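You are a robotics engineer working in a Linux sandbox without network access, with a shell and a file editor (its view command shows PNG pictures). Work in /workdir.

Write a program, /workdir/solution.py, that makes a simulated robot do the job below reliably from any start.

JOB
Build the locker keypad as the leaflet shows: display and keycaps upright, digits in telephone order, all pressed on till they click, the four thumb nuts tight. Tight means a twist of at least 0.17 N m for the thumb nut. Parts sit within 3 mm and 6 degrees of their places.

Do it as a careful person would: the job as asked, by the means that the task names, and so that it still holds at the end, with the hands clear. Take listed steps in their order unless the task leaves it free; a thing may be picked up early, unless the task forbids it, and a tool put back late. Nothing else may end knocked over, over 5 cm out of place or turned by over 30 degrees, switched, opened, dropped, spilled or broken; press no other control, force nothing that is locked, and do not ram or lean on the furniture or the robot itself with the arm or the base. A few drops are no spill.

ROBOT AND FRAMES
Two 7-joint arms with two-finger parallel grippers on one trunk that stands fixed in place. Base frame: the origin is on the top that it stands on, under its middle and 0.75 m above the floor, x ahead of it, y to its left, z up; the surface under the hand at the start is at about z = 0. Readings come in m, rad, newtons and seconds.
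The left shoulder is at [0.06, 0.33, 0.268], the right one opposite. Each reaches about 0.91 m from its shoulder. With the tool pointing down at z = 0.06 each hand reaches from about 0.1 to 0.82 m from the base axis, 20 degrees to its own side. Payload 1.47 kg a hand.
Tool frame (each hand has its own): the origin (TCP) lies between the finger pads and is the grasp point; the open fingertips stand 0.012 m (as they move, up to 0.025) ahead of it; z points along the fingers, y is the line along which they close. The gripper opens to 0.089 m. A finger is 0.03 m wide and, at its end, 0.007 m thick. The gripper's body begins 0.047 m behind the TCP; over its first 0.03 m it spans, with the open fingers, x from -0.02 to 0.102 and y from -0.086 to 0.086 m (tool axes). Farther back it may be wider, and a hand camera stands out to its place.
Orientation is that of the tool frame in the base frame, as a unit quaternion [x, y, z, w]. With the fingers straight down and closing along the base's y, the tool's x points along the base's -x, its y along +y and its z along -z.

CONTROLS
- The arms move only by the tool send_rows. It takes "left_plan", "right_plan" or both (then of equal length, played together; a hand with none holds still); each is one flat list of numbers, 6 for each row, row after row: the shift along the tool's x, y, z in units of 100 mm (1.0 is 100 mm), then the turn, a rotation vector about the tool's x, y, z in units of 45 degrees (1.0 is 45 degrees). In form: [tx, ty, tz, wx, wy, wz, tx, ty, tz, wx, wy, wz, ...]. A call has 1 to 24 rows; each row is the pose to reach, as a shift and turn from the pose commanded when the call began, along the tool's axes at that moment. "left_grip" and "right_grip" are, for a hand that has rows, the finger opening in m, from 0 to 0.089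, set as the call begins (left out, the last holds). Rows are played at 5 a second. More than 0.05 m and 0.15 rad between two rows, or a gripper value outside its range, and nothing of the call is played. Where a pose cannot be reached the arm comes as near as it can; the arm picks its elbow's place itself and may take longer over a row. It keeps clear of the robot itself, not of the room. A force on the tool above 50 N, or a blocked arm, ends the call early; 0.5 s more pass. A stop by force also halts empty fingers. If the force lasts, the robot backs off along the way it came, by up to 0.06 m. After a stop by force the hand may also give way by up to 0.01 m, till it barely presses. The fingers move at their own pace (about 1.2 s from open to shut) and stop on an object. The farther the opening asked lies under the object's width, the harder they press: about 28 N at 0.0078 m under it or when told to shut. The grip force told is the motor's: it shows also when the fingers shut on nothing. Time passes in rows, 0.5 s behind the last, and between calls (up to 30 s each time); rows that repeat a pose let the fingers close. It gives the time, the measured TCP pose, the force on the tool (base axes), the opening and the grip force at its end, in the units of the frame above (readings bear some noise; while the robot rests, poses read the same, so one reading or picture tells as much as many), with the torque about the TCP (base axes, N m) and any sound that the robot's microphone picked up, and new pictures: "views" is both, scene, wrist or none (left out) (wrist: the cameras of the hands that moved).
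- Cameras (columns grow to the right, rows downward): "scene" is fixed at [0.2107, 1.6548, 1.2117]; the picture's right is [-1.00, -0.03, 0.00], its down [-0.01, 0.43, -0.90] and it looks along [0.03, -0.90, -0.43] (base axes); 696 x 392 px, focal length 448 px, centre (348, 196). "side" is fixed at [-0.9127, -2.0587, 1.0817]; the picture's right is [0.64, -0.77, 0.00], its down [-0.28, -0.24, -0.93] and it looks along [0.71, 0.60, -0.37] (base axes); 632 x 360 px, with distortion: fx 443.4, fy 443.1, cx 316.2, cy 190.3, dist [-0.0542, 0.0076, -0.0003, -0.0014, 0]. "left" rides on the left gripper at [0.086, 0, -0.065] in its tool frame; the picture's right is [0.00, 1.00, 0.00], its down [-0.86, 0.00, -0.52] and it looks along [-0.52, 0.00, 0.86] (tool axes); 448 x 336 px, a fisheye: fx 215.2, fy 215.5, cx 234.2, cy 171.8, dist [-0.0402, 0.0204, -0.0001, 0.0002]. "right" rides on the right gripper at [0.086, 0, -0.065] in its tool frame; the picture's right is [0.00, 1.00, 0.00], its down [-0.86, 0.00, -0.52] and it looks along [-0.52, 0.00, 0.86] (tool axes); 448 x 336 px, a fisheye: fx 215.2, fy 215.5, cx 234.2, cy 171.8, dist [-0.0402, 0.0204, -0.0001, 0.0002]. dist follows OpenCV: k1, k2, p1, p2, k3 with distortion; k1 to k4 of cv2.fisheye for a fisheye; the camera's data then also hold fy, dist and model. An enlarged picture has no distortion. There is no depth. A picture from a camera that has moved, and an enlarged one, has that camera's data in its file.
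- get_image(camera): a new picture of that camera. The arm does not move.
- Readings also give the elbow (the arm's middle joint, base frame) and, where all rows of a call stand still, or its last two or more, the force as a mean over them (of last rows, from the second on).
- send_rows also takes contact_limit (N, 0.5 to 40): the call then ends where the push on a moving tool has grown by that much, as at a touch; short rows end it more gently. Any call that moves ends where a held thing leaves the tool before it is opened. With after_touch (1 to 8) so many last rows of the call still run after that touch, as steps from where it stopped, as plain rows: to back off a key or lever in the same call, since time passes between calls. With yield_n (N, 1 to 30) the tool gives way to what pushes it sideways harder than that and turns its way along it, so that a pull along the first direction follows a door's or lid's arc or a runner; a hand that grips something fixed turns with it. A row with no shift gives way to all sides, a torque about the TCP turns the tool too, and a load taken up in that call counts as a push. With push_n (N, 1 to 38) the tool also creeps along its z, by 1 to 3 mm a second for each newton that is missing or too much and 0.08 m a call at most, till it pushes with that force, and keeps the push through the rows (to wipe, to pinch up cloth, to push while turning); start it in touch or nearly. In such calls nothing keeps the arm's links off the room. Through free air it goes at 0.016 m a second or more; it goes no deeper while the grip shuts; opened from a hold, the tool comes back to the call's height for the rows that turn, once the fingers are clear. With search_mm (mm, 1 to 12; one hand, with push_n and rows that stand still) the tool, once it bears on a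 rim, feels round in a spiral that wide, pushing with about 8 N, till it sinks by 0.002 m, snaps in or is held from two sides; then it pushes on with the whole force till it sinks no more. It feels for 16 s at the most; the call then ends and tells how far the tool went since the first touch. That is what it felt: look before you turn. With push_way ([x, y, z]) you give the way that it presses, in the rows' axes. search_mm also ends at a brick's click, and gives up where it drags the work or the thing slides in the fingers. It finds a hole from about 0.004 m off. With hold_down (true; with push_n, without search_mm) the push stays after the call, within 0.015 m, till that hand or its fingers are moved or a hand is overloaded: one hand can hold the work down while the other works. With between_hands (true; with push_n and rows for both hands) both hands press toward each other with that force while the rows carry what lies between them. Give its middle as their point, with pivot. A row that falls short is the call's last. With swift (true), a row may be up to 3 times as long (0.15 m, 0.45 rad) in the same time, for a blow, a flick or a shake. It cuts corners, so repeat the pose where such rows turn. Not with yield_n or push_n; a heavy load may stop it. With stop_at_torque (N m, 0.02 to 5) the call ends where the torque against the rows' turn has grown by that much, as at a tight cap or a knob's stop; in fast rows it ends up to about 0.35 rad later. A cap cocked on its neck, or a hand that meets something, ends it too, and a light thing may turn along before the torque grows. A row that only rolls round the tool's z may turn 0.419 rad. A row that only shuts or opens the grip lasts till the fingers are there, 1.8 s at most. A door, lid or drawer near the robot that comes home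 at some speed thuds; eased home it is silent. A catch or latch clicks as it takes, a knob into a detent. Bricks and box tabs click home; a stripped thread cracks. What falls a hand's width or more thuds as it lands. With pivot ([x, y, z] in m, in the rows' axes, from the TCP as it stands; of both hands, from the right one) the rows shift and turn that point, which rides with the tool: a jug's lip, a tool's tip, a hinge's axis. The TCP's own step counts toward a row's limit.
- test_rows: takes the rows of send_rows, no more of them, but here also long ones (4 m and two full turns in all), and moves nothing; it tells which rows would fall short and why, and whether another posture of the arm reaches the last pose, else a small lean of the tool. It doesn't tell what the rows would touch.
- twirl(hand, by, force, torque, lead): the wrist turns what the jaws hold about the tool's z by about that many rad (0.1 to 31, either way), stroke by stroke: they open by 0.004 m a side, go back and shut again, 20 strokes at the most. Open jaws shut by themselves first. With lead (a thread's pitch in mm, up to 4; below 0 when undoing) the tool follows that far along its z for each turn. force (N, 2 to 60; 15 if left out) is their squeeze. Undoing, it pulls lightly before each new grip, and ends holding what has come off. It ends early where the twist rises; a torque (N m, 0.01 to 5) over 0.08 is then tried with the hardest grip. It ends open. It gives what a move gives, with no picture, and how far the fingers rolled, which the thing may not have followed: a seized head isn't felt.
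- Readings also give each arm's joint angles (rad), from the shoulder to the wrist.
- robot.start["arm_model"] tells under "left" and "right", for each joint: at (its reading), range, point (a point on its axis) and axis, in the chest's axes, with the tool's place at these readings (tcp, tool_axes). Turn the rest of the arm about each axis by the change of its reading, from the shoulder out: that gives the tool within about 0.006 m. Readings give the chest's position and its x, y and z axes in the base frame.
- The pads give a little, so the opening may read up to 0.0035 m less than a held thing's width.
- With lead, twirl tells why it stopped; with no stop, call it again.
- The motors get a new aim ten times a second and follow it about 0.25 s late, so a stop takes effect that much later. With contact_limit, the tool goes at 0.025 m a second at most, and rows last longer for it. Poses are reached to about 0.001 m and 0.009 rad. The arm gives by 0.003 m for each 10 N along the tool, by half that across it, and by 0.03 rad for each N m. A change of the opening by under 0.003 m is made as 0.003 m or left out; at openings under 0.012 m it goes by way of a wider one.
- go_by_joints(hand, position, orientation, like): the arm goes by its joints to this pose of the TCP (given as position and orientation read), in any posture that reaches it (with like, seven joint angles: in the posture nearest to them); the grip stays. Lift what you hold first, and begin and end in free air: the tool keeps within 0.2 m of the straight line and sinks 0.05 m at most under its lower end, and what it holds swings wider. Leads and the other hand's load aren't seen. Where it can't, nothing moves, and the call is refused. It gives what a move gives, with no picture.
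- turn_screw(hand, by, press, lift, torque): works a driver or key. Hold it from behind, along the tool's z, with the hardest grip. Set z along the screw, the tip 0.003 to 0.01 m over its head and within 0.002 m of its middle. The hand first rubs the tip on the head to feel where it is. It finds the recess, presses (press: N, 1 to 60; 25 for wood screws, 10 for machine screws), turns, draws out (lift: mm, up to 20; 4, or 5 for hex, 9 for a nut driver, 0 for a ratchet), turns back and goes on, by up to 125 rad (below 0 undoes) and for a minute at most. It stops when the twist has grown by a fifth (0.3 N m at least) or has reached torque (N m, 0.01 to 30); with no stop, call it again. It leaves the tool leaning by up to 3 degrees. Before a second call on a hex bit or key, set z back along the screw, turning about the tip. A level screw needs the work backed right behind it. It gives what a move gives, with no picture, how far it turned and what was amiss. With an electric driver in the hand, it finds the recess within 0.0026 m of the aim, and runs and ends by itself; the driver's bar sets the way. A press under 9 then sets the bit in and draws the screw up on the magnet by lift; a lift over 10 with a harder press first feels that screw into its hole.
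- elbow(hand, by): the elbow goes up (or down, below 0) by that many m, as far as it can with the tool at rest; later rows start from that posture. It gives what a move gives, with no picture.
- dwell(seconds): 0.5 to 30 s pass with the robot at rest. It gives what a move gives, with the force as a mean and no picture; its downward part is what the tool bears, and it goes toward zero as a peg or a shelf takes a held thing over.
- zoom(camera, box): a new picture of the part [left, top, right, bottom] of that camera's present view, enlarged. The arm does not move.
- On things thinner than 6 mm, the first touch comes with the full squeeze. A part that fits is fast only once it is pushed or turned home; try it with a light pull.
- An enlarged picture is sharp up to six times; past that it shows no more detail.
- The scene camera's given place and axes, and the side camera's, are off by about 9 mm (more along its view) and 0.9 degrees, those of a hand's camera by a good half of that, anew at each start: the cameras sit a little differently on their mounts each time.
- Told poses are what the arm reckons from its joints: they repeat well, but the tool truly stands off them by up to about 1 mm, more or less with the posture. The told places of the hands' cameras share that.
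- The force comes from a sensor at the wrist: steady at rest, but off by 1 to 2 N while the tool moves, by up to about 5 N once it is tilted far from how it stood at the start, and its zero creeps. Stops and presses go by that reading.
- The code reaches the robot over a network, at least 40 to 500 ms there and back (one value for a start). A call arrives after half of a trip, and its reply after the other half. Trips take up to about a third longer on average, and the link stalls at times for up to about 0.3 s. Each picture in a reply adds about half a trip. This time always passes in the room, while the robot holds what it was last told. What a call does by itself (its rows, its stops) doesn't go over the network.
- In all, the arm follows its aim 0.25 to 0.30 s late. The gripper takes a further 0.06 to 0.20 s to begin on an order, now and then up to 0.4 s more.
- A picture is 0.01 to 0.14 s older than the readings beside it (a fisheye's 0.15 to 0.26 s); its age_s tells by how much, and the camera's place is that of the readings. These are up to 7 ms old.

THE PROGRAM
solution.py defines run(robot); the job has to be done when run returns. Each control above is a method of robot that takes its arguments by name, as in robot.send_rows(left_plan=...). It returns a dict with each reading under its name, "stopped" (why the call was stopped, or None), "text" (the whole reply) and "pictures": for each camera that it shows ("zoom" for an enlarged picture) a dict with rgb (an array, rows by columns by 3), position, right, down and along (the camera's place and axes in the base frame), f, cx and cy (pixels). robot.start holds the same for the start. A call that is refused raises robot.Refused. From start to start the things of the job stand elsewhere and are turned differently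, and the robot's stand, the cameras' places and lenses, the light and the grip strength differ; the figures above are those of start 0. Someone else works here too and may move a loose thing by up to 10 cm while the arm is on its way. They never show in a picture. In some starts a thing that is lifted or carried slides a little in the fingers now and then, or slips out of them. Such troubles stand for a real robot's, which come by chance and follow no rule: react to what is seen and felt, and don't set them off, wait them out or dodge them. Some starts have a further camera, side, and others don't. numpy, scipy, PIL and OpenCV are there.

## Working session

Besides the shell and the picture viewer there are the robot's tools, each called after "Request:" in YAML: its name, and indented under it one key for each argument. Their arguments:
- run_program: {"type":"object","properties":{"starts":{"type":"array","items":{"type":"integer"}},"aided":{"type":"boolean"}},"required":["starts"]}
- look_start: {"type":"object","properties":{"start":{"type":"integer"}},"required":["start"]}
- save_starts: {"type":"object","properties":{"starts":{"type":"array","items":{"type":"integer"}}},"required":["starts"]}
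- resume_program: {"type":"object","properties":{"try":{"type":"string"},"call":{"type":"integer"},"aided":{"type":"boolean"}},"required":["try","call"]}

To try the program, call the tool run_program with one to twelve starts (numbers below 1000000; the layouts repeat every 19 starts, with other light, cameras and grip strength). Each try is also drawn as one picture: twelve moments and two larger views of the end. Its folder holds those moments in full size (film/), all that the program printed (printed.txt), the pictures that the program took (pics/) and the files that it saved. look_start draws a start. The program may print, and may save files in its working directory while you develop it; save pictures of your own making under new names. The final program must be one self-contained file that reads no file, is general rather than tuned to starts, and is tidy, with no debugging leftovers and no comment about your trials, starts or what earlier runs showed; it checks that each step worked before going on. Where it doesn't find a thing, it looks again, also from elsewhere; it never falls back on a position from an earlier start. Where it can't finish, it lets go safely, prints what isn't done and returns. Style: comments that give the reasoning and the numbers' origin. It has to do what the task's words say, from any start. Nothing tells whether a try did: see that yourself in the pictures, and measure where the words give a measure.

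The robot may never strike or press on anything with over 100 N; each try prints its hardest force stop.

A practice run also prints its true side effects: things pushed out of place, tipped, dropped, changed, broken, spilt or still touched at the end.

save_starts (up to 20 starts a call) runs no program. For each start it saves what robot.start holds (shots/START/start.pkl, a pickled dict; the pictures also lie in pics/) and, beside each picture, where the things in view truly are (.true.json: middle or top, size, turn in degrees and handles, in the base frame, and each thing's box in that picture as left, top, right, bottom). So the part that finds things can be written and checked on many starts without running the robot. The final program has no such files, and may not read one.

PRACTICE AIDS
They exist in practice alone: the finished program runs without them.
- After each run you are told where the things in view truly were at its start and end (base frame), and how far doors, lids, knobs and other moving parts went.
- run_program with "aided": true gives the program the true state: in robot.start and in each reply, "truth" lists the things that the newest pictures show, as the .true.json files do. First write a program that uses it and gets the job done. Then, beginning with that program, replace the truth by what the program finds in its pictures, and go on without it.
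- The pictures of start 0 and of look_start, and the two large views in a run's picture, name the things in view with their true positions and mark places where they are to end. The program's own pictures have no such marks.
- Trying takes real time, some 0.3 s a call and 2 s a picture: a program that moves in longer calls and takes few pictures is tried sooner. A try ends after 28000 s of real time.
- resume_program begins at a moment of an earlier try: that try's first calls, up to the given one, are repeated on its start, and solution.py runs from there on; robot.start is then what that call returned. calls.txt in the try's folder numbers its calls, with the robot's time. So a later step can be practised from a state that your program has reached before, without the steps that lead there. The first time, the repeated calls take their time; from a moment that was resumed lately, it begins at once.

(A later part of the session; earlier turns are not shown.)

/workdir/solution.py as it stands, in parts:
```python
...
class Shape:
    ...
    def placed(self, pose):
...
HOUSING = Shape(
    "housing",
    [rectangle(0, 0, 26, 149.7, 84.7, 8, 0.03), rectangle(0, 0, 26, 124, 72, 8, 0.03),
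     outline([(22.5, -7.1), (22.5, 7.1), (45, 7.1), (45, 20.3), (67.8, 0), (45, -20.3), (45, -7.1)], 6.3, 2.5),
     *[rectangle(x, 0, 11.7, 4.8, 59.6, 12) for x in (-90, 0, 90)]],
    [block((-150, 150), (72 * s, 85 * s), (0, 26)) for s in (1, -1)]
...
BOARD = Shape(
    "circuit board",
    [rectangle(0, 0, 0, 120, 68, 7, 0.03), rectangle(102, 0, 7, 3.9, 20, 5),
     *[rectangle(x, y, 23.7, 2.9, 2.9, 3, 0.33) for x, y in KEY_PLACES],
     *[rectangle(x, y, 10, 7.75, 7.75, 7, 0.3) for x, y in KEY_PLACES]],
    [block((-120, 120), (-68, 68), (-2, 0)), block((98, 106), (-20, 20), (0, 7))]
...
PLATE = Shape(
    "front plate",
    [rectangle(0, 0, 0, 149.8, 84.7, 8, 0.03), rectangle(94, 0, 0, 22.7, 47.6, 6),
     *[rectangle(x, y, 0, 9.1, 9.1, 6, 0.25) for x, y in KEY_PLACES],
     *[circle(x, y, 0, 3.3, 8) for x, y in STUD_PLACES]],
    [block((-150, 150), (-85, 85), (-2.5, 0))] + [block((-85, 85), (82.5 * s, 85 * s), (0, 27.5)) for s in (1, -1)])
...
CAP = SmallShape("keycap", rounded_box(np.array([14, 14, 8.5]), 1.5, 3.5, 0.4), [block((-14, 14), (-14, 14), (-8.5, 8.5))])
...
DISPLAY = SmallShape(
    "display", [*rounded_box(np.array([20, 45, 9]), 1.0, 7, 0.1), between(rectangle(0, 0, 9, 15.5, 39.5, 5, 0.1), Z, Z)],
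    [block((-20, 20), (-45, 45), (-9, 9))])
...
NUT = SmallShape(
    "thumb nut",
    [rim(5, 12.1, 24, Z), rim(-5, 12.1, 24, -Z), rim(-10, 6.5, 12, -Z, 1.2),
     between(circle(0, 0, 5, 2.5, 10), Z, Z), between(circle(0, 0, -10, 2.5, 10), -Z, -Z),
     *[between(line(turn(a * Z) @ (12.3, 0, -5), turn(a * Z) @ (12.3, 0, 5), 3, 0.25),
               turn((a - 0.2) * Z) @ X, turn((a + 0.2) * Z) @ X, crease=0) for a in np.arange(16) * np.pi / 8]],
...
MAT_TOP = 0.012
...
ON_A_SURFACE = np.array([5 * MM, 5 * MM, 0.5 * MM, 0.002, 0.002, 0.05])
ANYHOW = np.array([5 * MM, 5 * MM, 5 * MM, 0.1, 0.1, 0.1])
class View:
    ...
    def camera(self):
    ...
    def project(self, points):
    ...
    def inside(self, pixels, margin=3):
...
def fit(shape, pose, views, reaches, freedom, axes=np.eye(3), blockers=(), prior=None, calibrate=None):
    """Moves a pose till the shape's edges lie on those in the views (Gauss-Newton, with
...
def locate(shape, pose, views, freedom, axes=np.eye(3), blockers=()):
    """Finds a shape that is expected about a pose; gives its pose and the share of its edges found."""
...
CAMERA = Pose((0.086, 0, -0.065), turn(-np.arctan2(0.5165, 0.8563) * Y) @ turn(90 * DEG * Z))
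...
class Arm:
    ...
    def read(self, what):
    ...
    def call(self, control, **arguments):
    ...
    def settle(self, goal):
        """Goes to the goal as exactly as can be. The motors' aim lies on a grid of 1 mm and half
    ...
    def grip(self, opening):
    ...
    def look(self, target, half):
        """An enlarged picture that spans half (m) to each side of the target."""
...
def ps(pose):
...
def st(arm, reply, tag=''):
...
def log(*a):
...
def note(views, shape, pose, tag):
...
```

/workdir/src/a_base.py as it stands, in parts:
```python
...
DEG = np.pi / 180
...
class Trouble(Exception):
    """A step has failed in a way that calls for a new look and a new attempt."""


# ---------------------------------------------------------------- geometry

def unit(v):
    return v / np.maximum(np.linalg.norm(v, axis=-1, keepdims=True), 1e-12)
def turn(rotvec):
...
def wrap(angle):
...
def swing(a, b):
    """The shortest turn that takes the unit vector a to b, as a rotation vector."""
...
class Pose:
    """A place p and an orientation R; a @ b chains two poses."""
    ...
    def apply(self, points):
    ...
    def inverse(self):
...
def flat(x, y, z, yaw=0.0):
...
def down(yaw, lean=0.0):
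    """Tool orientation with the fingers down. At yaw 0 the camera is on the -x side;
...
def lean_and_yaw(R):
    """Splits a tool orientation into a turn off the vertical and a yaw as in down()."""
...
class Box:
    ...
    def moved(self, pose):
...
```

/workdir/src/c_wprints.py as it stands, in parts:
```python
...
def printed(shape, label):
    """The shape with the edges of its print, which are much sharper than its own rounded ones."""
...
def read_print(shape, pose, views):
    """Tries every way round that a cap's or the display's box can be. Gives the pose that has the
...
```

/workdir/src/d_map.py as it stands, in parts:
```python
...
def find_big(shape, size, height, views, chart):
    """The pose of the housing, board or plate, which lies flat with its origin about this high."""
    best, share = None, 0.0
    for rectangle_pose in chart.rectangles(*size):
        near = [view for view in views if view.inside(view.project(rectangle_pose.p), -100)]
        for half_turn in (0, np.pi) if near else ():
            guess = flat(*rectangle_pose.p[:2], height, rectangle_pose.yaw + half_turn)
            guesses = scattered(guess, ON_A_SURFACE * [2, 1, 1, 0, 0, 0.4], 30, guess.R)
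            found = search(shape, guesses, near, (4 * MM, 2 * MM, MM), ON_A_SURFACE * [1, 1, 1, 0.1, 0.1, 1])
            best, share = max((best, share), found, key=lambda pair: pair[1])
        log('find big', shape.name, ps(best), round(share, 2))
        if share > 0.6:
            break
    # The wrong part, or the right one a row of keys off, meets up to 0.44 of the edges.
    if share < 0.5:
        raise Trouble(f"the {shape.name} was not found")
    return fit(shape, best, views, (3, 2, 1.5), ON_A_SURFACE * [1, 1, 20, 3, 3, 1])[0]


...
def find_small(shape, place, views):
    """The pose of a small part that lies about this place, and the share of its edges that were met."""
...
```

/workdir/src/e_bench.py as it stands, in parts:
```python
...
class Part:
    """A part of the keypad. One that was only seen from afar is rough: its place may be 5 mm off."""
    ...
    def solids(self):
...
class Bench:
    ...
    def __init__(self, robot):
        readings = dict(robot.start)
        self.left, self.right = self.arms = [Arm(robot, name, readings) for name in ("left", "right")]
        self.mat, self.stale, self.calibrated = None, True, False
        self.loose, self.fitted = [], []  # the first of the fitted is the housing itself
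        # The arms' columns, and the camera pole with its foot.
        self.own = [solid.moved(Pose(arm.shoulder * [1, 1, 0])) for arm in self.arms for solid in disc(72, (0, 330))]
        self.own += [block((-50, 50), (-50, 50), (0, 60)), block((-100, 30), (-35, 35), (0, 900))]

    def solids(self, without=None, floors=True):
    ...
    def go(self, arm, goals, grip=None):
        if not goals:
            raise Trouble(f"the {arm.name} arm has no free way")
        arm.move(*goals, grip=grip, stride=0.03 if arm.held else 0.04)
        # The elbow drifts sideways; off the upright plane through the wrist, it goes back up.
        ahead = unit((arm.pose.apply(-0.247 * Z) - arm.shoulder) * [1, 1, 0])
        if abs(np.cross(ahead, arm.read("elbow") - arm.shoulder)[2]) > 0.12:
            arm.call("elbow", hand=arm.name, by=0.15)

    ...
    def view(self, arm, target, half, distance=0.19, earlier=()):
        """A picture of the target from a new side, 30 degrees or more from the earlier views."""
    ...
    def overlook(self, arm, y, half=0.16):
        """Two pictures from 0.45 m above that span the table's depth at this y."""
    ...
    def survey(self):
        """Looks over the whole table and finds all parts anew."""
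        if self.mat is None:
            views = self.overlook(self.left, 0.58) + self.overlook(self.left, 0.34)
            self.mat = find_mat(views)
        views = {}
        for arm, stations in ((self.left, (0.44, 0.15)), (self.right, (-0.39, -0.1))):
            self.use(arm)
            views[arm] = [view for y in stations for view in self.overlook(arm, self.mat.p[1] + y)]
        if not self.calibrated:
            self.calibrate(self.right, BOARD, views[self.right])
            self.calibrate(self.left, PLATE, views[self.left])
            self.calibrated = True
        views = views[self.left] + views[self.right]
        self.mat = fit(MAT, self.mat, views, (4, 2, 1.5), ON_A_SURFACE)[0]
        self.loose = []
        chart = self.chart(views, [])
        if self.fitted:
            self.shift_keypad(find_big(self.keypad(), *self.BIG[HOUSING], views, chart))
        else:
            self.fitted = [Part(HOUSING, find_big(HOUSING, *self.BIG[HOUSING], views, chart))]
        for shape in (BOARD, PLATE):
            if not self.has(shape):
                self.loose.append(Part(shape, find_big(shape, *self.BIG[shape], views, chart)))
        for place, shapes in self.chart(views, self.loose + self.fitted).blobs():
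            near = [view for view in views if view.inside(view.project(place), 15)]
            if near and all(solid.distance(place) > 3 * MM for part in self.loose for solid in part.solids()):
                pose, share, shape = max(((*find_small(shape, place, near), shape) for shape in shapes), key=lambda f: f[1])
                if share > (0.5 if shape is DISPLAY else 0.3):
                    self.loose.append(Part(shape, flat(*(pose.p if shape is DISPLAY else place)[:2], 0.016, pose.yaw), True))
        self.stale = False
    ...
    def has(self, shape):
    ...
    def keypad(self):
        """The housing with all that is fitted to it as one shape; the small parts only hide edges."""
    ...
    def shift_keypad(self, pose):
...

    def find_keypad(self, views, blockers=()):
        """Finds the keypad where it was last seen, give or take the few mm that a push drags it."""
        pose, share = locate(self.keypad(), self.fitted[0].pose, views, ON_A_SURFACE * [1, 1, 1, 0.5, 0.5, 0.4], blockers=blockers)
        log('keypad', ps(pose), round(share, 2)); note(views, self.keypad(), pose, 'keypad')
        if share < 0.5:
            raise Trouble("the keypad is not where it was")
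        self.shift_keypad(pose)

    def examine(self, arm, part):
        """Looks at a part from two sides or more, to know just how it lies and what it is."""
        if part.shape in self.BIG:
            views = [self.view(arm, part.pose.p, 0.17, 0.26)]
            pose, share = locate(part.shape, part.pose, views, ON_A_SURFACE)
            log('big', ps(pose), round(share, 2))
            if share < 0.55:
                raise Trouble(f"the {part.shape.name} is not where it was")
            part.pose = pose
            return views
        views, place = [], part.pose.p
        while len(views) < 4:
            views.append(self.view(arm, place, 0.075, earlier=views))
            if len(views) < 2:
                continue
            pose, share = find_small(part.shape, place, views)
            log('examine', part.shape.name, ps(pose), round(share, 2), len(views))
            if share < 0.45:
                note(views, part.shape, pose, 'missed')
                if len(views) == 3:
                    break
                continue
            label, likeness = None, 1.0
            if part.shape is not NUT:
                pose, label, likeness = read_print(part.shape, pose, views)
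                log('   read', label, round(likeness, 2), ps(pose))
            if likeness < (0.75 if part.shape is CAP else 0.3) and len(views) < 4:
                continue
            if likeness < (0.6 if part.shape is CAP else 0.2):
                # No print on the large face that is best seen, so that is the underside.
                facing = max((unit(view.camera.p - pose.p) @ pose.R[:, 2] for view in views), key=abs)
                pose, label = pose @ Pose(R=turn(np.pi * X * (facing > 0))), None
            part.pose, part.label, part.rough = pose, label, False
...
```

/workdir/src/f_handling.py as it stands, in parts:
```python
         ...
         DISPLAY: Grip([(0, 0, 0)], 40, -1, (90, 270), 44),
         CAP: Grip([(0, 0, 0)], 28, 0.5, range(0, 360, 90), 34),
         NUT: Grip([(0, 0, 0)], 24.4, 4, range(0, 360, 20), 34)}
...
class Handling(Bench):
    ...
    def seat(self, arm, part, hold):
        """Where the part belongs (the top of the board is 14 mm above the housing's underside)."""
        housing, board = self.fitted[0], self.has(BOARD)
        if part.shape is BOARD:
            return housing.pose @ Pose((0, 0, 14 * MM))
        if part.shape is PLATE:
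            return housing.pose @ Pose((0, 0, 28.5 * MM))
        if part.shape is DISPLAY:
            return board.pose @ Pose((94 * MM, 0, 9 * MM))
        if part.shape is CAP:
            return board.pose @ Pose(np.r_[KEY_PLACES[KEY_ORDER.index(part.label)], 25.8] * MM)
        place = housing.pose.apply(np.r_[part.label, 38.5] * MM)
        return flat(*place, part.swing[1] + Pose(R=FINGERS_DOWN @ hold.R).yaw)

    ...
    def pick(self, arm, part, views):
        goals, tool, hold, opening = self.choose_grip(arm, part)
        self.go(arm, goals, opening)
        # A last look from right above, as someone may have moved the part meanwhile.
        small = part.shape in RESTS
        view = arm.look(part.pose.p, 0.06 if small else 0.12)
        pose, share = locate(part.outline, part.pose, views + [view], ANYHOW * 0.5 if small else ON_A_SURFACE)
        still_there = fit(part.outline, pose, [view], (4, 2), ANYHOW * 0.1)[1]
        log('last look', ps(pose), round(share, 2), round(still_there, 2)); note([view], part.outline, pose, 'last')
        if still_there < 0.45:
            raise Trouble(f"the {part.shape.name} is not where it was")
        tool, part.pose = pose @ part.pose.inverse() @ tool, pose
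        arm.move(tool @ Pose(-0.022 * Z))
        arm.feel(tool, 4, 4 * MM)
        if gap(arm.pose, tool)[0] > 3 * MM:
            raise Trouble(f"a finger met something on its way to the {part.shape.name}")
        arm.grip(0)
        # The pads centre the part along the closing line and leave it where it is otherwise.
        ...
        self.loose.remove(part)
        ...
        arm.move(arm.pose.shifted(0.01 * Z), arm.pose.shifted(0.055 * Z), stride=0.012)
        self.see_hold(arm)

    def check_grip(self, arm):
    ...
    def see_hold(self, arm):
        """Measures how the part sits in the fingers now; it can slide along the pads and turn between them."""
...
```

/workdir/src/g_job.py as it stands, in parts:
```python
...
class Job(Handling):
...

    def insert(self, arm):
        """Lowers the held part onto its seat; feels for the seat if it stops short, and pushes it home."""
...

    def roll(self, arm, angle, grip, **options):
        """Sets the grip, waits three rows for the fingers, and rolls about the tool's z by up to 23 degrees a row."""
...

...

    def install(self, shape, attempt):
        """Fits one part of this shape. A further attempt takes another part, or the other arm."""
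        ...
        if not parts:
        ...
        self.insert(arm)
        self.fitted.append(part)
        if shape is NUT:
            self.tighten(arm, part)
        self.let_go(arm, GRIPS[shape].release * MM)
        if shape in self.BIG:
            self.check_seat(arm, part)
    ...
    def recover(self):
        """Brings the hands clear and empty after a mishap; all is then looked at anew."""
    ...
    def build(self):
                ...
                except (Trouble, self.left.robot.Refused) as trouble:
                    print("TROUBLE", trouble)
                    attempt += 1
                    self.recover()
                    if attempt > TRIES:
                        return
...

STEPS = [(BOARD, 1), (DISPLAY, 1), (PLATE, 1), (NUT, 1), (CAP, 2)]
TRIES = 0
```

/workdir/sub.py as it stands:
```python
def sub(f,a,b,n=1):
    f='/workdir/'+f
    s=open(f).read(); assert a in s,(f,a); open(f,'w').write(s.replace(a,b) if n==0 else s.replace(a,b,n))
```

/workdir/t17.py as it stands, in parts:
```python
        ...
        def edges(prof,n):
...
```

View /workdir/v/m.jpg

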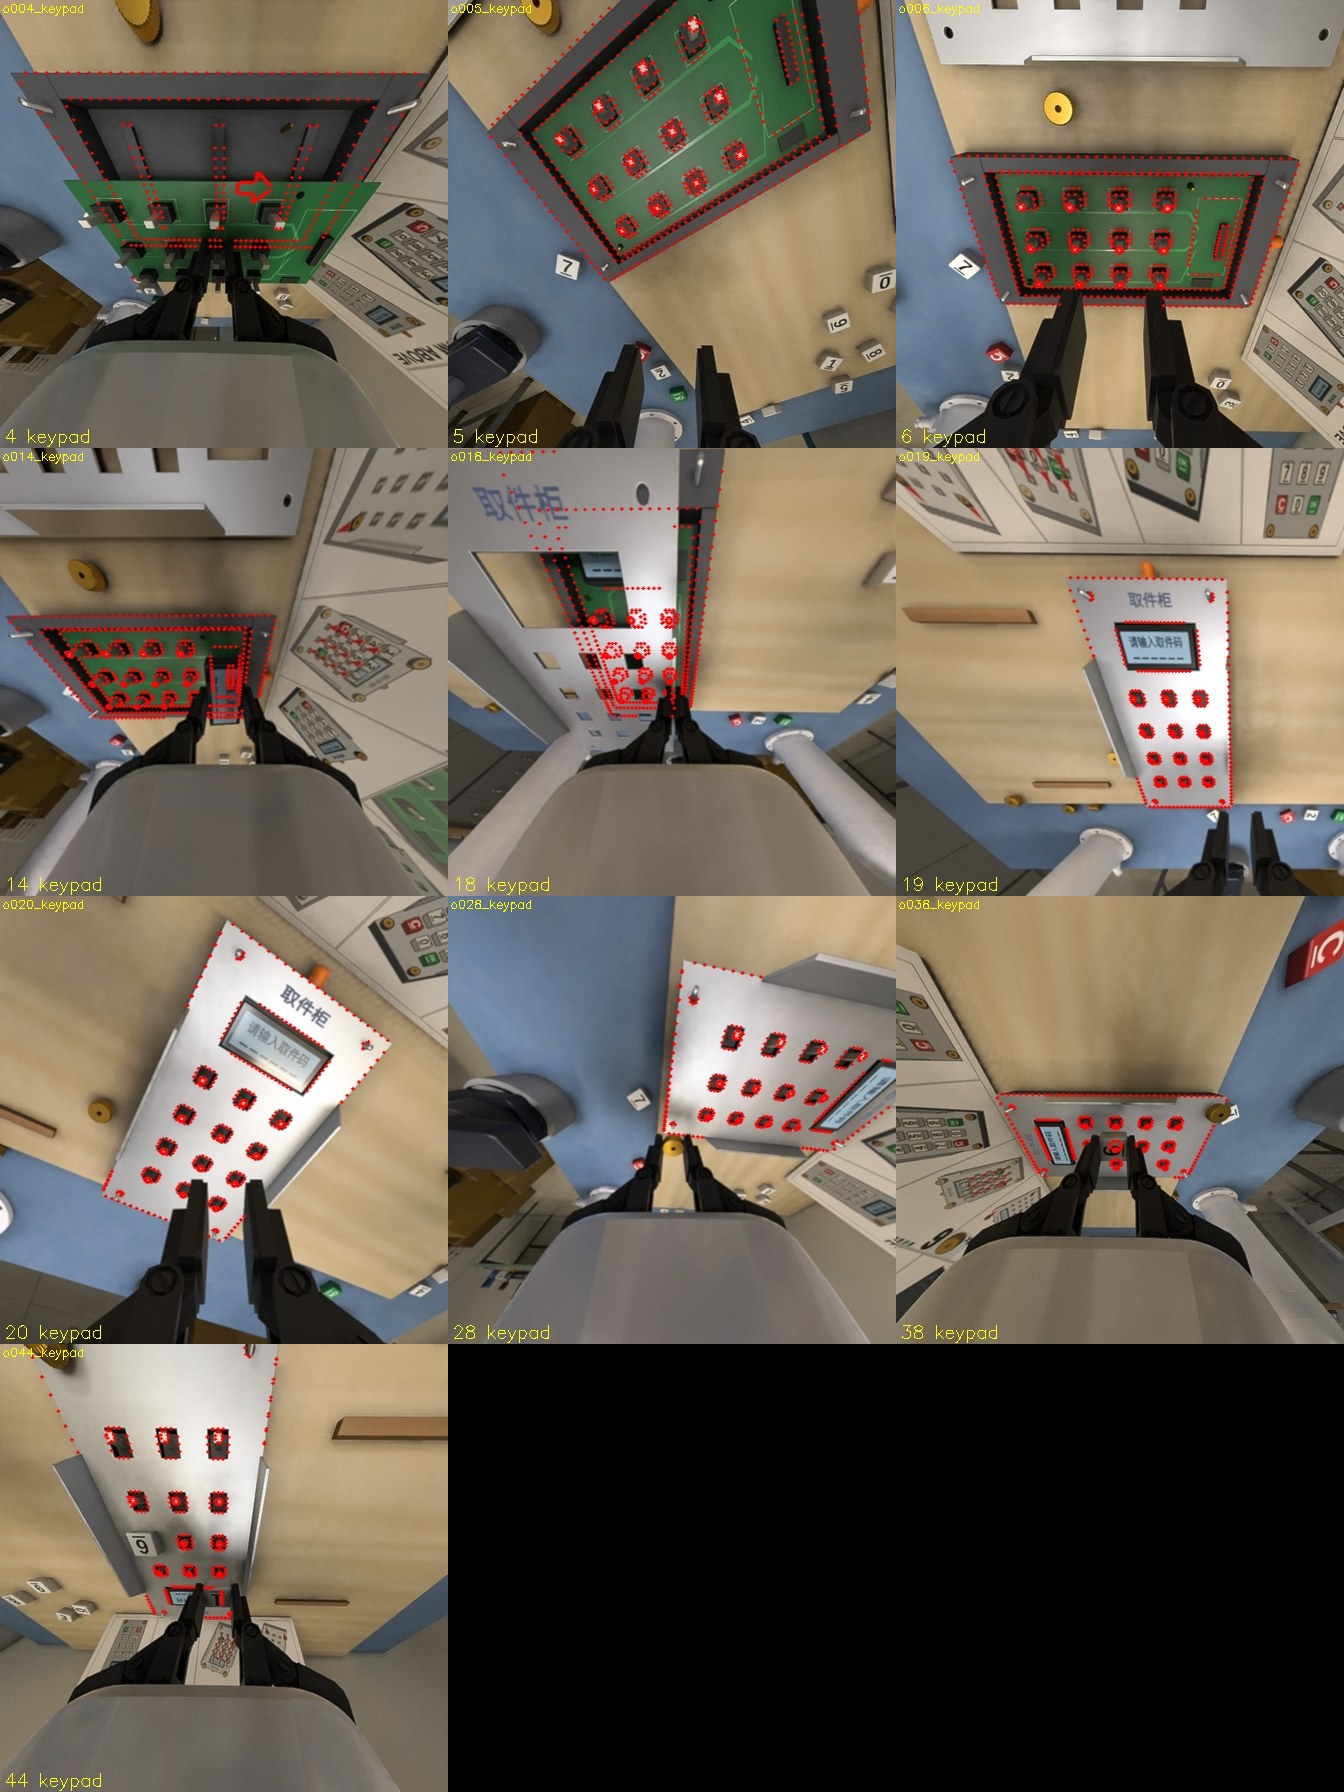

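```bash
cd /workdir && python3 - <<'E'
from sub import sub
sub('src/d_map.py','''    # The wrong part, or the right one a row of keys off, meets up to 0.44 of the edges.
    if share < 0.5:''','''    # The wrong part meets up to 0.3 of the edges, the right one 0.45 even before the camera is calibrated.
    if share < 0.36:''')
s=open('src/e_bench.py').read()
a=s.index('    def find_keypad(')
s=s[:a]+'''    def find_keypad(self, views, blockers=()):
        """Finds the keypad where it was last seen, give or take the few mm that a push drags it."""
        last = self.fitted[0].pose
        pose, share = locate(self.keypad(), flat(*last.p[:2], MAT_TOP, last.yaw), views,
                             ON_A_SURFACE * [1, 1, 0.4, 0.25, 0.25, 0.4], blockers=blockers)
        log('keypad', ps(pose), round(share, 2)); note(views, self.keypad(), pose, 'keypad')
        if share < 0.5:
            raise Trouble("the keypad is not where it was")
        self.shift_keypad(pose)

    def examine(self, arm, part):
        """Looks at a part from two sides or more, to know just how it lies and what it is."""
        if part.shape in self.BIG:
            views = [self.view(arm, part.pose.p, 0.17, 0.26)]
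            pose, share = locate(part.shape, part.pose, views, ON_A_SURFACE)
            log('big', ps(pose), round(share, 2)); note(views, part.shape, pose, 'big')
            if share < 0.65:
                raise Trouble(f"the {part.shape.name} is not where it was")
            part.pose = pose
            return views
        place, label = part.pose.p, None
        views = [self.view(arm, place, 0.075)]
        for count in (2, 3, 4):
            try:
                views.append(self.view(arm, place, 0.075, earlier=views))
            except NoWay:
                if count == 2:
                    raise
                break
            pose, share = find_small(part.shape, place, views)
            log('examine', part.shape.name, ps(pose), round(share, 2), len(views))
            if share > 0.45 and part.shape is not NUT:
                pose, label = recognise(part.shape, pose, views)
            if share > 0.45 and (label or part.shape is NUT) or share <= 0.45 and count == 3:
                break
        if share <= 0.45:
            note(views, part.shape, pose, 'missed')
            raise Trouble(f"the {part.shape.name} is not where it was")
        part.pose, part.label, part.rough = pose, label, False
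        note(views, part.outline, pose, 'examine')
        for other in self.loose:
            if other.rough and all(view.inside(view.project(other.pose.p), 50) for view in views[:2]):
                pose, share = find_small(other.shape, other.pose.p, views)
                if share > 0.5:
                    other.pose, other.rough = pose, False
        return views
'''
s=s.replace('''            raise Trouble(f"the {arm.name} arm has no free way")''','''            raise NoWay(f"the {arm.name} arm has no free way")''')
s=s.replace('''        self.mat, self.stale, self.calibrated = None, True, False
''','''        self.mat, self.stale, self.calibrated = None, True, False
        self.shifts = itertools.cycle((0, 0.04, -0.04))  # each new survey looks from elsewhere
''')
s=s.replace('''        if self.mat is None:
            views = self.overlook(self.left, 0.58) + self.overlook(self.left, 0.34)''','''        shift = next(self.shifts)
        if self.mat is None:
            views = self.overlook(self.left, 0.58 + shift) + self.overlook(self.left, 0.34 + shift)''')
s=s.replace('self.overlook(arm, self.mat.p[1] + y)]','self.overlook(arm, self.mat.p[1] + y + shift)]')
s=s.replace('''            self.fitted = [Part(HOUSING, find_big(HOUSING, *self.BIG[HOUSING], views, chart))]
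''','''            self.fitted = [Part(HOUSING, find_big(HOUSING, *self.BIG[HOUSING], views, chart))]
        note(views, self.keypad(), self.fitted[0].pose, 'survey')
''')
open('src/e_bench.py','w').write(s)
sub('src/a_base.py','''new attempt."""
''','''new attempt."""


class NoWay(Trouble):
    """An arm has no free way to its aim, and has not moved."""
''')
open('src/c_wprints.py','a').write('''

def recognise(shape, pose, views):
    """The exact pose of a cap or the display and its label. Where no print is seen the label
    is None, and the large face that is best seen is taken for the underside."""
    upright, label, correlation = read_print(shape, pose, views)
    log('   read', label, round(correlation, 2), ps(upright))
    if correlation > (0.5 if shape is CAP else 0.25):
        upright, share = locate(printed(shape, label), upright, views, ANYHOW * [0.4, 0.4, 0.4, 2, 2, 0.5])
        again = read_print(shape, upright, views)
        log('   again', again[1], round(again[2], 2), round(share, 2), ps(upright))
        # The right print correlates by 0.85 or more (the display's, only sketched, by 0.6).
        if share > 0.75 and again[1] == label and again[2] > (0.72 if shape is CAP else 0.3):
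            return again[:2]
    facing = max((unit(view.camera.p - pose.p) @ pose.R[:, 2] for view in views), key=abs)
    return pose @ Pose(R=turn(np.pi * X * (facing > 0))), None
''')
sub('src/f_handling.py','range(0, 360, 90), 34),','range(0, 360, 90), 32),')
sub('src/f_handling.py','KEY_ORDER.index(part.label)], 25.8]','KEY_ORDER.index(part.label)], 24.6]')
sub('src/f_handling.py','''        if share < 0.45:
            raise Trouble(f"the {part.shape.name} is not seen in the fingers")
        arm.hold = arm.pose.inverse() @ pose
''','''        if share < 0.55:
            raise Trouble(f"the {part.shape.name} is not rightly in the fingers")
        arm.hold = arm.pose.inverse() @ pose
        return view
''')
s=open('src/g_job.py').read()
a=s.index('        self.see_hold(arm)\n        target'); b=s.index('    def insert(')
s=s[:a]+'''        close = self.see_hold(arm)
        seat, held = self.seat(arm, part, arm.hold).p, part.shape.placed(arm.pose @ arm.hold)
        below = np.r_[arm.pose.apply(CAMERA.p)[:2], seat[2]]
        views = [arm.look((seat + self.fitted[0].pose.p + 2 * below) / 4, 0.14)]
        if part.shape not in self.BIG:
            views.append(arm.look((3 * seat + below) / 4, 0.06))
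        self.find_keypad(views, held)
        if part.shape in (CAP, DISPLAY):
            # The board has a millimetre of play in the housing.
            board = self.has(BOARD)
            blockers = held + [solid for other in self.fitted if other is not board for solid in other.solids()]
            pose, share = fit(BOARD, board.pose, views[1:], (4, 3, 2), ON_A_SURFACE * [0.15, 0.15, 0.2, 0.2, 0.2, 0.05], blockers=blockers)
            log('   board', ps(board.pose.inverse() @ pose), round(share, 2))
            if share > 0.5:
                board.pose = pose

'''+s[b:]
a=s.index('    def roll('); b=s.index('    def install(')
s=s[:a]+'''    def roll(self, arm, nut, yaw, grip, **options):
        """Sets the grip, waits three rows for the fingers, and rolls the hand to a yaw
        within the nut's free swing, by up to 23 degrees a row."""
        middle = nut.swing.mean()
        angle = middle + wrap(lean_and_yaw(arm.pose.R)[1] - middle) - yaw
        count = int(abs(angle) / (23 * DEG)) + 1
        rows = [float(v) for k in range(-2, count + 1) for v in (0, 0, 0, 0, 0, angle * max(k, 0) / count / (45 * DEG))]
        return arm.call("send_rows", **{f"{arm.name}_plan": rows, f"{arm.name}_grip": grip}, **options)

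    def tighten(self, arm, nut):
        """Runs the nut down in long strokes (some 40 rad for 5 mm of thread), then tightens it
        with the hardest grip to 0.25 N m, half as much again as it needs."""
        low, high = nut.swing
        arm.grip(0.034)
        arm.held, arm.hold = None, Pose()
        arm.settle(Pose((*nut.pose.p[:2], nut.pose.p[2] + 0.0195), down(high)))
        for _ in range(int(70 / (high - low)) + 1):
            reply = self.roll(arm, nut, low, 0.02, stop_at_torque=0.1)
            st(arm, reply, 'stroke')
            if reply["stopped"]:
                self.roll(arm, nut, nut.swing.mean(), 0.034)
                reply = arm.call("twirl", hand=arm.name, by=1.5, force=30, torque=0.25, lead=0.8)
                st(arm, reply, 'twirl')
                if "torque" in str(reply["stopped"]):
                    return
            self.roll(arm, nut, high, 0.034)
        raise Trouble("a thumb nut does not run down")

'''+s[b:]
s=s.replace('''        self.fitted.append(part)
        if shape is NUT:
            self.tighten(arm, part)
''','''        if shape is NUT:
            self.tighten(arm, part)
        self.fitted.append(part)
''')
s=s.replace('''                    print("TROUBLE", trouble)
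                    attempt += 1
                    self.recover()
''','''                    log("TROUBLE", trouble)
                    attempt += 1
                    self.recover()
''')
s=s.replace('STEPS = [(BOARD, 1), (DISPLAY, 1), (PLATE, 1), (NUT, 1), (CAP, 2)]\nTRIES = 0','STEPS = [(BOARD, 1), (DISPLAY, 1), (PLATE, 1), (NUT, 4), (CAP, 12)]\nTRIES = 3')
open('src/g_job.py','w').write(s)
E
./mk.sh; python3 -c "import solution"; python3 -m pyflakes solution.py 2>&1 | head
```

```text
python3.13: No module named pyflakes
```

Request:
run_program:
  starts: [38,43,52,47,45,42,50,54]

```text
start 38: the program ran to its end; ended at 612 s after 286 calls; force stops 0; side effects: none; picture: runs/031_start38/film.png
truly, at the start (base frame, m): grey keypad housing middle [0.331, -0.008, 0.032], turned 83.0 degrees; green circuit board middle [0.36, -0.21, 0.025], turned -90.0 degrees; front plate middle [0.37, 0.215, 0.035], turned -90.0 degrees; display middle [0.541, 0.369, 0.021], turned -131.0 degrees; thumb nut middle [0.183, 0.449, 0.008], turned 80.0 degrees; thumb nut middle [0.258, 0.369, 0.02], turned 10.0 degrees; thumb nut middle [0.344, 0.328, 0.02], turned 161.0 degrees; thumb nut middle [0.333, 0.429, 0.02], turned -45.0 degrees; one keycap middle [0.373, -0.412, 0.02], turned -75.0 degrees; two keycap middle [0.229, -0.49, 0.014], turned 40.0 degrees; three keycap middle [0.539, -0.465, 0.02], turned -111.0 degrees; four keycap middle [0.188, -0.181, 0.015], turned -85.0 degrees; five keycap middle [0.534, -0.397, 0.02], turned -163.0 degrees; six keycap middle [0.311, -0.443, 0.02], turned -4.0 degrees; seven keycap middle [0.21, -0.435, 0.02], turned 119.0 degrees; eight keycap middle [0.544, -0.311, 0.02], turned 40.0 degrees
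truly, at the end (base frame, m): grey keypad housing middle [0.329, -0.005, 0.032], turned 83.0 degrees; green circuit board middle [0.337, -0.006, 0.037], turned 83.0 degrees; front plate middle [0.338, -0.006, 0.053], turned 83.0 degrees; display middle [0.244, 0.005, 0.035], turned 83.0 degrees; thumb nut middle [0.183, 0.449, 0.008], turned 80.0 degrees; thumb nut middle [0.258, 0.369, 0.02], turned 10.0 degrees; thumb nut middle [0.48, 0.044, 0.048], turned -53.0 degrees; thumb nut middle [0.465, -0.087, 0.048], turned -71.0 degrees; one keycap middle [0.373, -0.412, 0.02], turned -75.0 degrees; two keycap middle [0.229, -0.49, 0.014], turned 40.0 degrees; three keycap middle [0.539, -0.465, 0.02], turned -111.0 degrees; four keycap middle [0.188, -0.181, 0.015], turned -85.0 degrees; five keycap middle [0.534, -0.397, 0.02], turned -163.0 degrees; six keycap middle [0.311, -0.443, 0.02], turned -4.0 degrees; seven keycap middle [0.21, -0.435, 0.02], turned 119.0 degrees; eight keycap middle [0.544, -0.311, 0.02], turned 40.0 degrees
END 6 611.9

start 43: the program ran to its end; ended at 1545 s after 773 calls; force stops 0; side effects: none; picture: runs/031_start43/film.png
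truly, at the start (base frame, m): grey keypad housing middle [0.37, 0.08, 0.032], turned -90.0 degrees; green circuit board middle [0.36, -0.11, 0.025], turned -90.0 degrees; front plate middle [0.37, 0.315, 0.035], turned -90.0 degrees; display middle [0.488, 0.436, 0.021], turned -5.0 degrees; thumb nut middle [0.168, 0.499, 0.008], turned -119.0 degrees; thumb nut middle [0.326, 0.494, 0.02], turned 82.0 degrees; thumb nut middle [0.177, 0.255, 0.012], turned 88.0 degrees; thumb nut middle [0.169, 0.427, 0.008], turned -38.0 degrees; one keycap middle [0.397, -0.335, 0.02], turned 124.0 degrees; two keycap middle [0.311, -0.384, 0.014], turned -173.0 degrees; three keycap middle [0.558, -0.353, 0.02], turned 71.0 degrees; four keycap middle [0.249, -0.215, 0.02], turned -145.0 degrees; five keycap middle [0.489, -0.327, 0.02], turned 0.0 degrees; six keycap middle [0.179, 0.048, 0.008], turned 24.0 degrees; seven keycap middle [0.168, -0.22, 0.008], turned 173.0 degrees; eight keycap middle [0.524, -0.232, 0.02], turned -29.0 degrees
truly, at the end (base frame, m): grey keypad housing middle [0.373, 0.08, 0.032], turned -90.0 degrees; green circuit board middle [0.365, 0.081, 0.037], turned -90.0 degrees; front plate middle [0.365, 0.08, 0.053], turned -91.0 degrees; display middle [0.459, 0.08, 0.035], turned -90.0 degrees; thumb nut middle [0.503, 0.145, 0.048], turned 113.0 degrees; thumb nut middle [0.228, 0.016, 0.048], turned 53.0 degrees; thumb nut middle [0.502, 0.014, 0.048], turned 87.0 degrees; thumb nut middle [0.229, 0.148, 0.048], turned 119.0 degrees; one keycap middle [0.405, 0.125, 0.051], turned -90.0 degrees; two keycap middle [0.405, 0.081, 0.051], turned -93.0 degrees; three keycap middle [0.405, 0.037, 0.051], turned -91.0 degrees; four keycap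 middle [0.361, 0.125, 0.051], turned -90.0 degrees; five keycap middle [0.361, 0.081, 0.051], turned -90.0 degrees; six keycap middle [0.361, 0.037, 0.051], turned -90.0 degrees; seven keycap middle [0.317, 0.125, 0.051], turned -90.0 degrees; eight keycap middle [0.317, 0.081, 0.051], turned -90.0 degrees
END 20 1544.7

start 52: the program ran to its end; ended at 9 s after 6 calls; force stops 0; side effects: none; picture: runs/031_start52/film.png
truly, at the start (base frame, m): grey keypad housing middle [0.37, -0.02, 0.032], turned -90.0 degrees; green circuit board middle [0.36, -0.21, 0.025], turned -90.0 degrees; front plate middle [0.37, 0.215, 0.035], turned -90.0 degrees; display middle [0.385, 0.432, 0.021], turned -98.0 degrees; thumb nut middle [0.166, 0.188, 0.008], turned 139.0 degrees; thumb nut middle [0.178, 0.138, 0.008], turned 119.0 degrees; thumb nut middle [0.202, 0.369, 0.02], turned 2.0 degrees; thumb nut middle [0.332, 0.344, 0.02], turned 111.0 degrees; one keycap middle [0.555, -0.35, 0.02], turned -103.0 degrees; two keycap middle [0.284, -0.391, 0.02], turned 171.0 degrees; three keycap middle [0.514, -0.446, 0.02], turned 83.0 degrees; four keycap middle [0.177, -0.419, 0.014], turned 81.0 degrees; five keycap middle [0.382, -0.316, 0.02], turned -61.0 degrees; six keycap middle [0.215, -0.319, 0.02], turned 48.0 degrees; seven keycap middle [0.328, -0.325, 0.02], turned -87.0 degrees; eight keycap middle [0.489, -0.38, 0.02], turned 79.0 degrees
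truly, at the end (base frame, m): grey keypad housing middle [0.37, -0.02, 0.032], turned -90.0 degrees; green circuit board middle [0.36, -0.21, 0.025], turned -90.0 degrees; front plate middle [0.37, 0.215, 0.035], turned -90.0 degrees; display middle [0.385, 0.432, 0.021], turned -98.0 degrees; thumb nut middle [0.166, 0.188, 0.008], turned 139.0 degrees; thumb nut middle [0.178, 0.138, 0.008], turned 119.0 degrees; thumb nut middle [0.202, 0.369, 0.02], turned 2.0 degrees; thumb nut middle [0.332, 0.344, 0.02], turned 111.0 degrees; one keycap middle [0.555, -0.35, 0.02], turned -103.0 degrees; two keycap middle [0.284, -0.391, 0.02], turned 171.0 degrees; three keycap middle [0.514, -0.446, 0.02], turned 83.0 degrees; four keycap middle [0.177, -0.419, 0.014], turned 81.0 degrees; five keycap middle [0.382, -0.316, 0.02], turned -61.0 degrees; six keycap middle [0.215, -0.319, 0.02], turned 48.0 degrees; seven keycap middle [0.328, -0.325, 0.02], turned -87.0 degrees; eight keycap middle [0.489, -0.38, 0.02], turned 79.0 degrees
END 0 8.0

start 47: the program ran to its end; ended at 1954 s after 861 calls; force stops 0; side effects: none; picture: runs/031_start47/film.png
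truly, at the start (base frame, m): grey keypad housing middle [0.37, 0.08, 0.032], turned -90.0 degrees; green circuit board middle [0.36, -0.11, 0.025], turned -90.0 degrees; front plate middle [0.37, 0.315, 0.035], turned -90.0 degrees; display middle [0.516, 0.478, 0.021], turned -119.0 degrees; thumb nut middle [0.166, 0.224, 0.008], turned 170.0 degrees; thumb nut middle [0.181, 0.271, 0.008], turned -88.0 degrees; thumb nut middle [0.27, 0.523, 0.02], turned -82.0 degrees; thumb nut middle [0.19, 0.501, 0.012], turned -64.0 degrees; one keycap middle [0.542, -0.382, 0.014], turned 90.0 degrees; two keycap middle [0.174, -0.367, 0.008], turned 108.0 degrees; three keycap middle [0.557, -0.173, 0.02], turned -114.0 degrees; four keycap middle [0.256, -0.382, 0.016], turned -111.0 degrees; five keycap middle [0.47, -0.285, 0.02], turned 76.0 degrees; six keycap middle [0.165, 0.025, 0.008], turned -173.0 degrees; seven keycap middle [0.206, -0.231, 0.02], turned 160.0 degrees; eight keycap middle [0.55, -0.313, 0.02], turned -41.0 degrees
truly, at the end (base frame, m): grey keypad housing middle [0.37, 0.082, 0.032], turned -91.0 degrees; green circuit board middle [0.362, 0.083, 0.037], turned -91.0 degrees; front plate middle [0.362, 0.082, 0.053], turned -91.0 degrees; display middle [0.456, 0.082, 0.035], turned -90.0 degrees; thumb nut middle [0.226, 0.15, 0.048], turned 49.0 degrees; thumb nut middle [0.498, 0.015, 0.048], turned -124.0 degrees; thumb nut middle [0.224, 0.018, 0.048], turned -115.0 degrees; thumb nut middle [0.5, 0.147, 0.048], turned 66.0 degrees; one keycap middle [0.402, 0.126, 0.051], turned -91.0 degrees; two keycap middle [0.402, 0.082, 0.051], turned -91.0 degrees; three keycap middle [0.401, 0.038, 0.051], turned -90.0 degrees; four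 keycap middle [0.358, 0.127, 0.051], turned -91.0 degrees; five keycap middle [0.358, 0.083, 0.051], turned -91.0 degrees; six keycap middle [0.357, 0.039, 0.051], turned -91.0 degrees; seven keycap middle [0.314, 0.127, 0.051], turned -90.0 degrees; eight keycap middle [0.314, 0.083, 0.051], turned -90.0 degrees
END 20 1953.5

start 45: the program ran to its end; ended at 16 s after 18 calls; force stops 0; side effects: none; picture: runs/031_start45/film.png
truly, at the start (base frame, m): grey keypad housing middle [0.37, -0.02, 0.032], turned -90.0 degrees; green circuit board middle [0.36, -0.21, 0.025], turned -90.0 degrees; front plate middle [0.37, 0.215, 0.035], turned -90.0 degrees; display middle [0.404, 0.376, 0.021], turned 80.0 degrees; thumb nut middle [0.301, 0.403, 0.02], turned -160.0 degrees; thumb nut middle [0.322, 0.349, 0.02], turned 109.0 degrees; thumb nut middle [0.162, 0.221, 0.008], turned -110.0 degrees; thumb nut middle [0.175, 0.354, 0.008], turned -17.0 degrees; one keycap middle [0.489, -0.361, 0.02], turned -79.0 degrees; two keycap middle [0.179, -0.377, 0.008], turned 95.0 degrees; three keycap middle [0.422, -0.489, 0.008], turned 154.0 degrees; four keycap middle [0.207, -0.44, 0.02], turned -169.0 degrees; five keycap middle [0.414, -0.325, 0.02], turned -113.0 degrees; six keycap middle [0.307, -0.335, 0.02], turned 162.0 degrees; seven keycap middle [0.207, -0.32, 0.02], turned -127.0 degrees; eight keycap middle [0.566, -0.325, 0.02], turned -151.0 degrees
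truly, at the end (base frame, m): grey keypad housing middle [0.37, -0.02, 0.032], turned -90.0 degrees; green circuit board middle [0.36, -0.21, 0.025], turned -90.0 degrees; front plate middle [0.37, 0.215, 0.035], turned -90.0 degrees; display middle [0.404, 0.376, 0.021], turned 80.0 degrees; thumb nut middle [0.301, 0.403, 0.02], turned -160.0 degrees; thumb nut middle [0.322, 0.349, 0.02], turned 109.0 degrees; thumb nut middle [0.162, 0.221, 0.008], turned -110.0 degrees; thumb nut middle [0.175, 0.354, 0.008], turned -17.0 degrees; one keycap middle [0.489, -0.361, 0.02], turned -79.0 degrees; two keycap middle [0.179, -0.377, 0.008], turned 95.0 degrees; three keycap middle [0.422, -0.489, 0.008], turned 154.0 degrees; four keycap middle [0.207, -0.44, 0.02], turned -169.0 degrees; five keycap middle [0.414, -0.325, 0.02], turned -113.0 degrees; six keycap middle [0.307, -0.335, 0.02], turned 162.0 degrees; seven keycap middle [0.207, -0.32, 0.02], turned -127.0 degrees; eight keycap middle [0.566, -0.325, 0.02], turned -151.0 degrees
END 0 9.3

start 42: the program ran to its end; ended at 574 s after 295 calls; force stops 0; side effects: keypad nut1 is still touched; picture: runs/031_start42/film.png
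truly, at the start (base frame, m): grey keypad housing middle [0.37, 0.18, 0.032], turned -90.0 degrees; green circuit board middle [0.36, -0.01, 0.025], turned -90.0 degrees; front plate middle [0.37, 0.415, 0.035], turned -90.0 degrees; display middle [0.568, 0.569, 0.021], turned -83.0 degrees; thumb nut middle [0.164, 0.27, 0.008], turned -168.0 degrees; thumb nut middle [0.178, 0.415, 0.008], turned -132.0 degrees; thumb nut middle [0.174, 0.487, 0.008], turned -70.0 degrees; thumb nut middle [0.162, 0.599, 0.008], turned -96.0 degrees; one keycap middle [0.535, -0.125, 0.02], turned 155.0 degrees; two keycap middle [0.224, -0.203, 0.02], turned 116.0 degrees; three keycap middle [0.36, -0.252, 0.02], turned 44.0 degrees; four keycap middle [0.184, -0.042, 0.015], turned -44.0 degrees; five keycap middle [0.512, -0.191, 0.02], turned 145.0 degrees; six keycap middle [0.171, -0.179, 0.008], turned 95.0 degrees; seven keycap middle [0.275, -0.288, 0.008], turned 175.0 degrees; eight keycap middle [0.547, -0.285, 0.014], turned 170.0 degrees
truly, at the end (base frame, m): grey keypad housing middle [0.369, 0.182, 0.032], turned -91.0 degrees; green circuit board middle [0.361, 0.182, 0.037], turned -91.0 degrees; front plate middle [0.361, 0.182, 0.053], turned -91.0 degrees; display middle [0.455, 0.18, 0.035], turned -91.0 degrees; thumb nut middle [0.164, 0.27, 0.008], turned -168.0 degrees; thumb nut middle [0.225, 0.252, 0.13], turned 62.0 degrees; thumb nut middle [0.174, 0.487, 0.008], turned -70.0 degrees; thumb nut middle [0.222, 0.119, 0.048], turned 33.0 degrees; one keycap middle [0.535, -0.125, 0.02], turned 155.0 degrees; two keycap middle [0.224, -0.203, 0.02], turned 116.0 degrees; three keycap middle [0.36, -0.252, 0.02], turned 44.0 degrees; four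 keycap middle [0.184, -0.042, 0.015], turned -44.0 degrees; five keycap middle [0.512, -0.191, 0.02], turned 145.0 degrees; six keycap middle [0.171, -0.179, 0.008], turned 95.0 degrees; seven keycap middle [0.275, -0.288, 0.008], turned 175.0 degrees; eight keycap middle [0.547, -0.285, 0.014], turned 170.0 degrees
solution.py:1425: RuntimeWarning: invalid value encountered in arccos
  log('set down', ps(tool), 'lean', round(np.degrees(np.arccos(-tool.R[2, 2]))), 'part', ps(tool @ arm.hold), 'drop', drop * 1000)
END 5 573.4

start 50: the program ran to its end; ended at 214 s after 90 calls; force stops 0; side effects: keypad display is still touched; picture: runs/031_start50/film.png
truly, at the start (base frame, m): grey keypad housing middle [0.37, 0.18, 0.032], turned -90.0 degrees; green circuit board middle [0.36, -0.01, 0.025], turned -90.0 degrees; front plate middle [0.37, 0.415, 0.035], turned -90.0 degrees; display middle [0.513, 0.644, 0.018], turned 117.0 degrees; thumb nut middle [0.177, 0.36, 0.008], turned 25.0 degrees; thumb nut middle [0.17, 0.61, 0.008], turned -118.0 degrees; thumb nut middle [0.184, 0.453, 0.008], turned -22.0 degrees; thumb nut middle [0.281, 0.595, 0.02], turned 66.0 degrees; one keycap middle [0.465, -0.121, 0.02], turned -48.0 degrees; two keycap middle [0.188, -0.059, 0.015], turned 93.0 degrees; three keycap middle [0.57, -0.063, 0.02], turned 147.0 degrees; four keycap middle [0.282, -0.195, 0.02], turned -6.0 degrees; five keycap middle [0.474, -0.289, 0.008], turned 94.0 degrees; six keycap middle [0.169, 0.13, 0.008], turned 94.0 degrees; seven keycap middle [0.264, -0.135, 0.02], turned -41.0 degrees; eight keycap middle [0.517, -0.129, 0.02], turned 115.0 degrees
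truly, at the end (base frame, m): grey keypad housing middle [0.37, 0.18, 0.032], turned -90.0 degrees; green circuit board middle [0.362, 0.181, 0.037], turned -90.0 degrees; front plate middle [0.37, 0.415, 0.035], turned -90.0 degrees; display middle [0.457, 0.181, 0.117], turned -90.0 degrees; thumb nut middle [0.177, 0.36, 0.008], turned 25.0 degrees; thumb nut middle [0.17, 0.61, 0.008], turned -118.0 degrees; thumb nut middle [0.184, 0.453, 0.008], turned -22.0 degrees; thumb nut middle [0.281, 0.595, 0.02], turned 66.0 degrees; one keycap middle [0.465, -0.121, 0.02], turned -48.0 degrees; two keycap middle [0.188, -0.059, 0.015], turned 93.0 degrees; three keycap middle [0.57, -0.063, 0.02], turned 147.0 degrees; four keycap middle [0.282, -0.195, 0.02], turned -6.0 degrees; five keycap middle [0.474, -0.289, 0.008], turned 94.0 degrees; six keycap middle [0.169, 0.13, 0.008], turned 94.0 degrees; seven keycap middle [0.264, -0.135, 0.02], turned -41.0 degrees; eight keycap middle [0.517, -0.129, 0.02], turned 115.0 degrees
solution.py:1425: RuntimeWarning: invalid value encountered in arccos
  log('set down', ps(tool), 'lean', round(np.degrees(np.arccos(-tool.R[2, 2]))), 'part', ps(tool @ arm.hold), 'drop', drop * 1000)
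END 2 214.2

start 54: the program ran to its end; ended at 772 s after 383 calls; force stops 0; side effects: none; picture: runs/031_start54/film.png
truly, at the start (base frame, m): grey keypad housing middle [0.37, 0.18, 0.032], turned -90.0 degrees; green circuit board middle [0.36, -0.01, 0.025], turned -90.0 degrees; front plate middle [0.37, 0.415, 0.035], turned -90.0 degrees; display middle [0.485, 0.583, 0.021], turned 9.0 degrees; thumb nut middle [0.183, 0.516, 0.008], turned 128.0 degrees; thumb nut middle [0.208, 0.666, 0.008], turned 0.0 degrees; thumb nut middle [0.167, 0.446, 0.008], turned 55.0 degrees; thumb nut middle [0.267, 0.644, 0.008], turned -84.0 degrees; one keycap middle [0.444, -0.168, 0.02], turned -156.0 degrees; two keycap middle [0.235, -0.156, 0.02], turned 89.0 degrees; three keycap middle [0.559, -0.194, 0.02], turned -6.0 degrees; four keycap middle [0.169, -0.264, 0.008], turned -81.0 degrees; five keycap middle [0.404, -0.223, 0.02], turned 56.0 degrees; six keycap middle [0.186, -0.065, 0.015], turned 167.0 degrees; seven keycap middle [0.344, -0.181, 0.02], turned 32.0 degrees; eight keycap middle [0.534, -0.142, 0.02], turned -116.0 degrees
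truly, at the end (base frame, m): grey keypad housing middle [0.37, 0.181, 0.032], turned -90.0 degrees; green circuit board middle [0.362, 0.181, 0.037], turned -90.0 degrees; front plate middle [0.362, 0.181, 0.053], turned -90.0 degrees; display middle [0.456, 0.18, 0.035], turned -90.0 degrees; thumb nut middle [0.414, 0.348, 0.02], turned -87.0 degrees; thumb nut middle [0.29, 0.01, 0.02], turned -85.0 degrees; thumb nut middle [0.391, 0.552, 0.02], turned 106.0 degrees; thumb nut middle [0.224, 0.116, 0.048], turned -102.0 degrees; one keycap middle [0.444, -0.168, 0.02], turned -156.0 degrees; two keycap middle [0.235, -0.156, 0.02], turned 89.0 degrees; three keycap middle [0.559, -0.194, 0.02], turned -6.0 degrees; four keycap middle [0.169, -0.264, 0.008], turned -81.0 degrees; five keycap middle [0.404, -0.223, 0.02], turned 56.0 degrees; six keycap middle [0.186, -0.065, 0.015], turned 167.0 degrees; seven keycap middle [0.344, -0.181, 0.02], turned 32.0 degrees; eight keycap middle [0.534, -0.142, 0.02], turned -116.0 degrees
END 5 772.0
```

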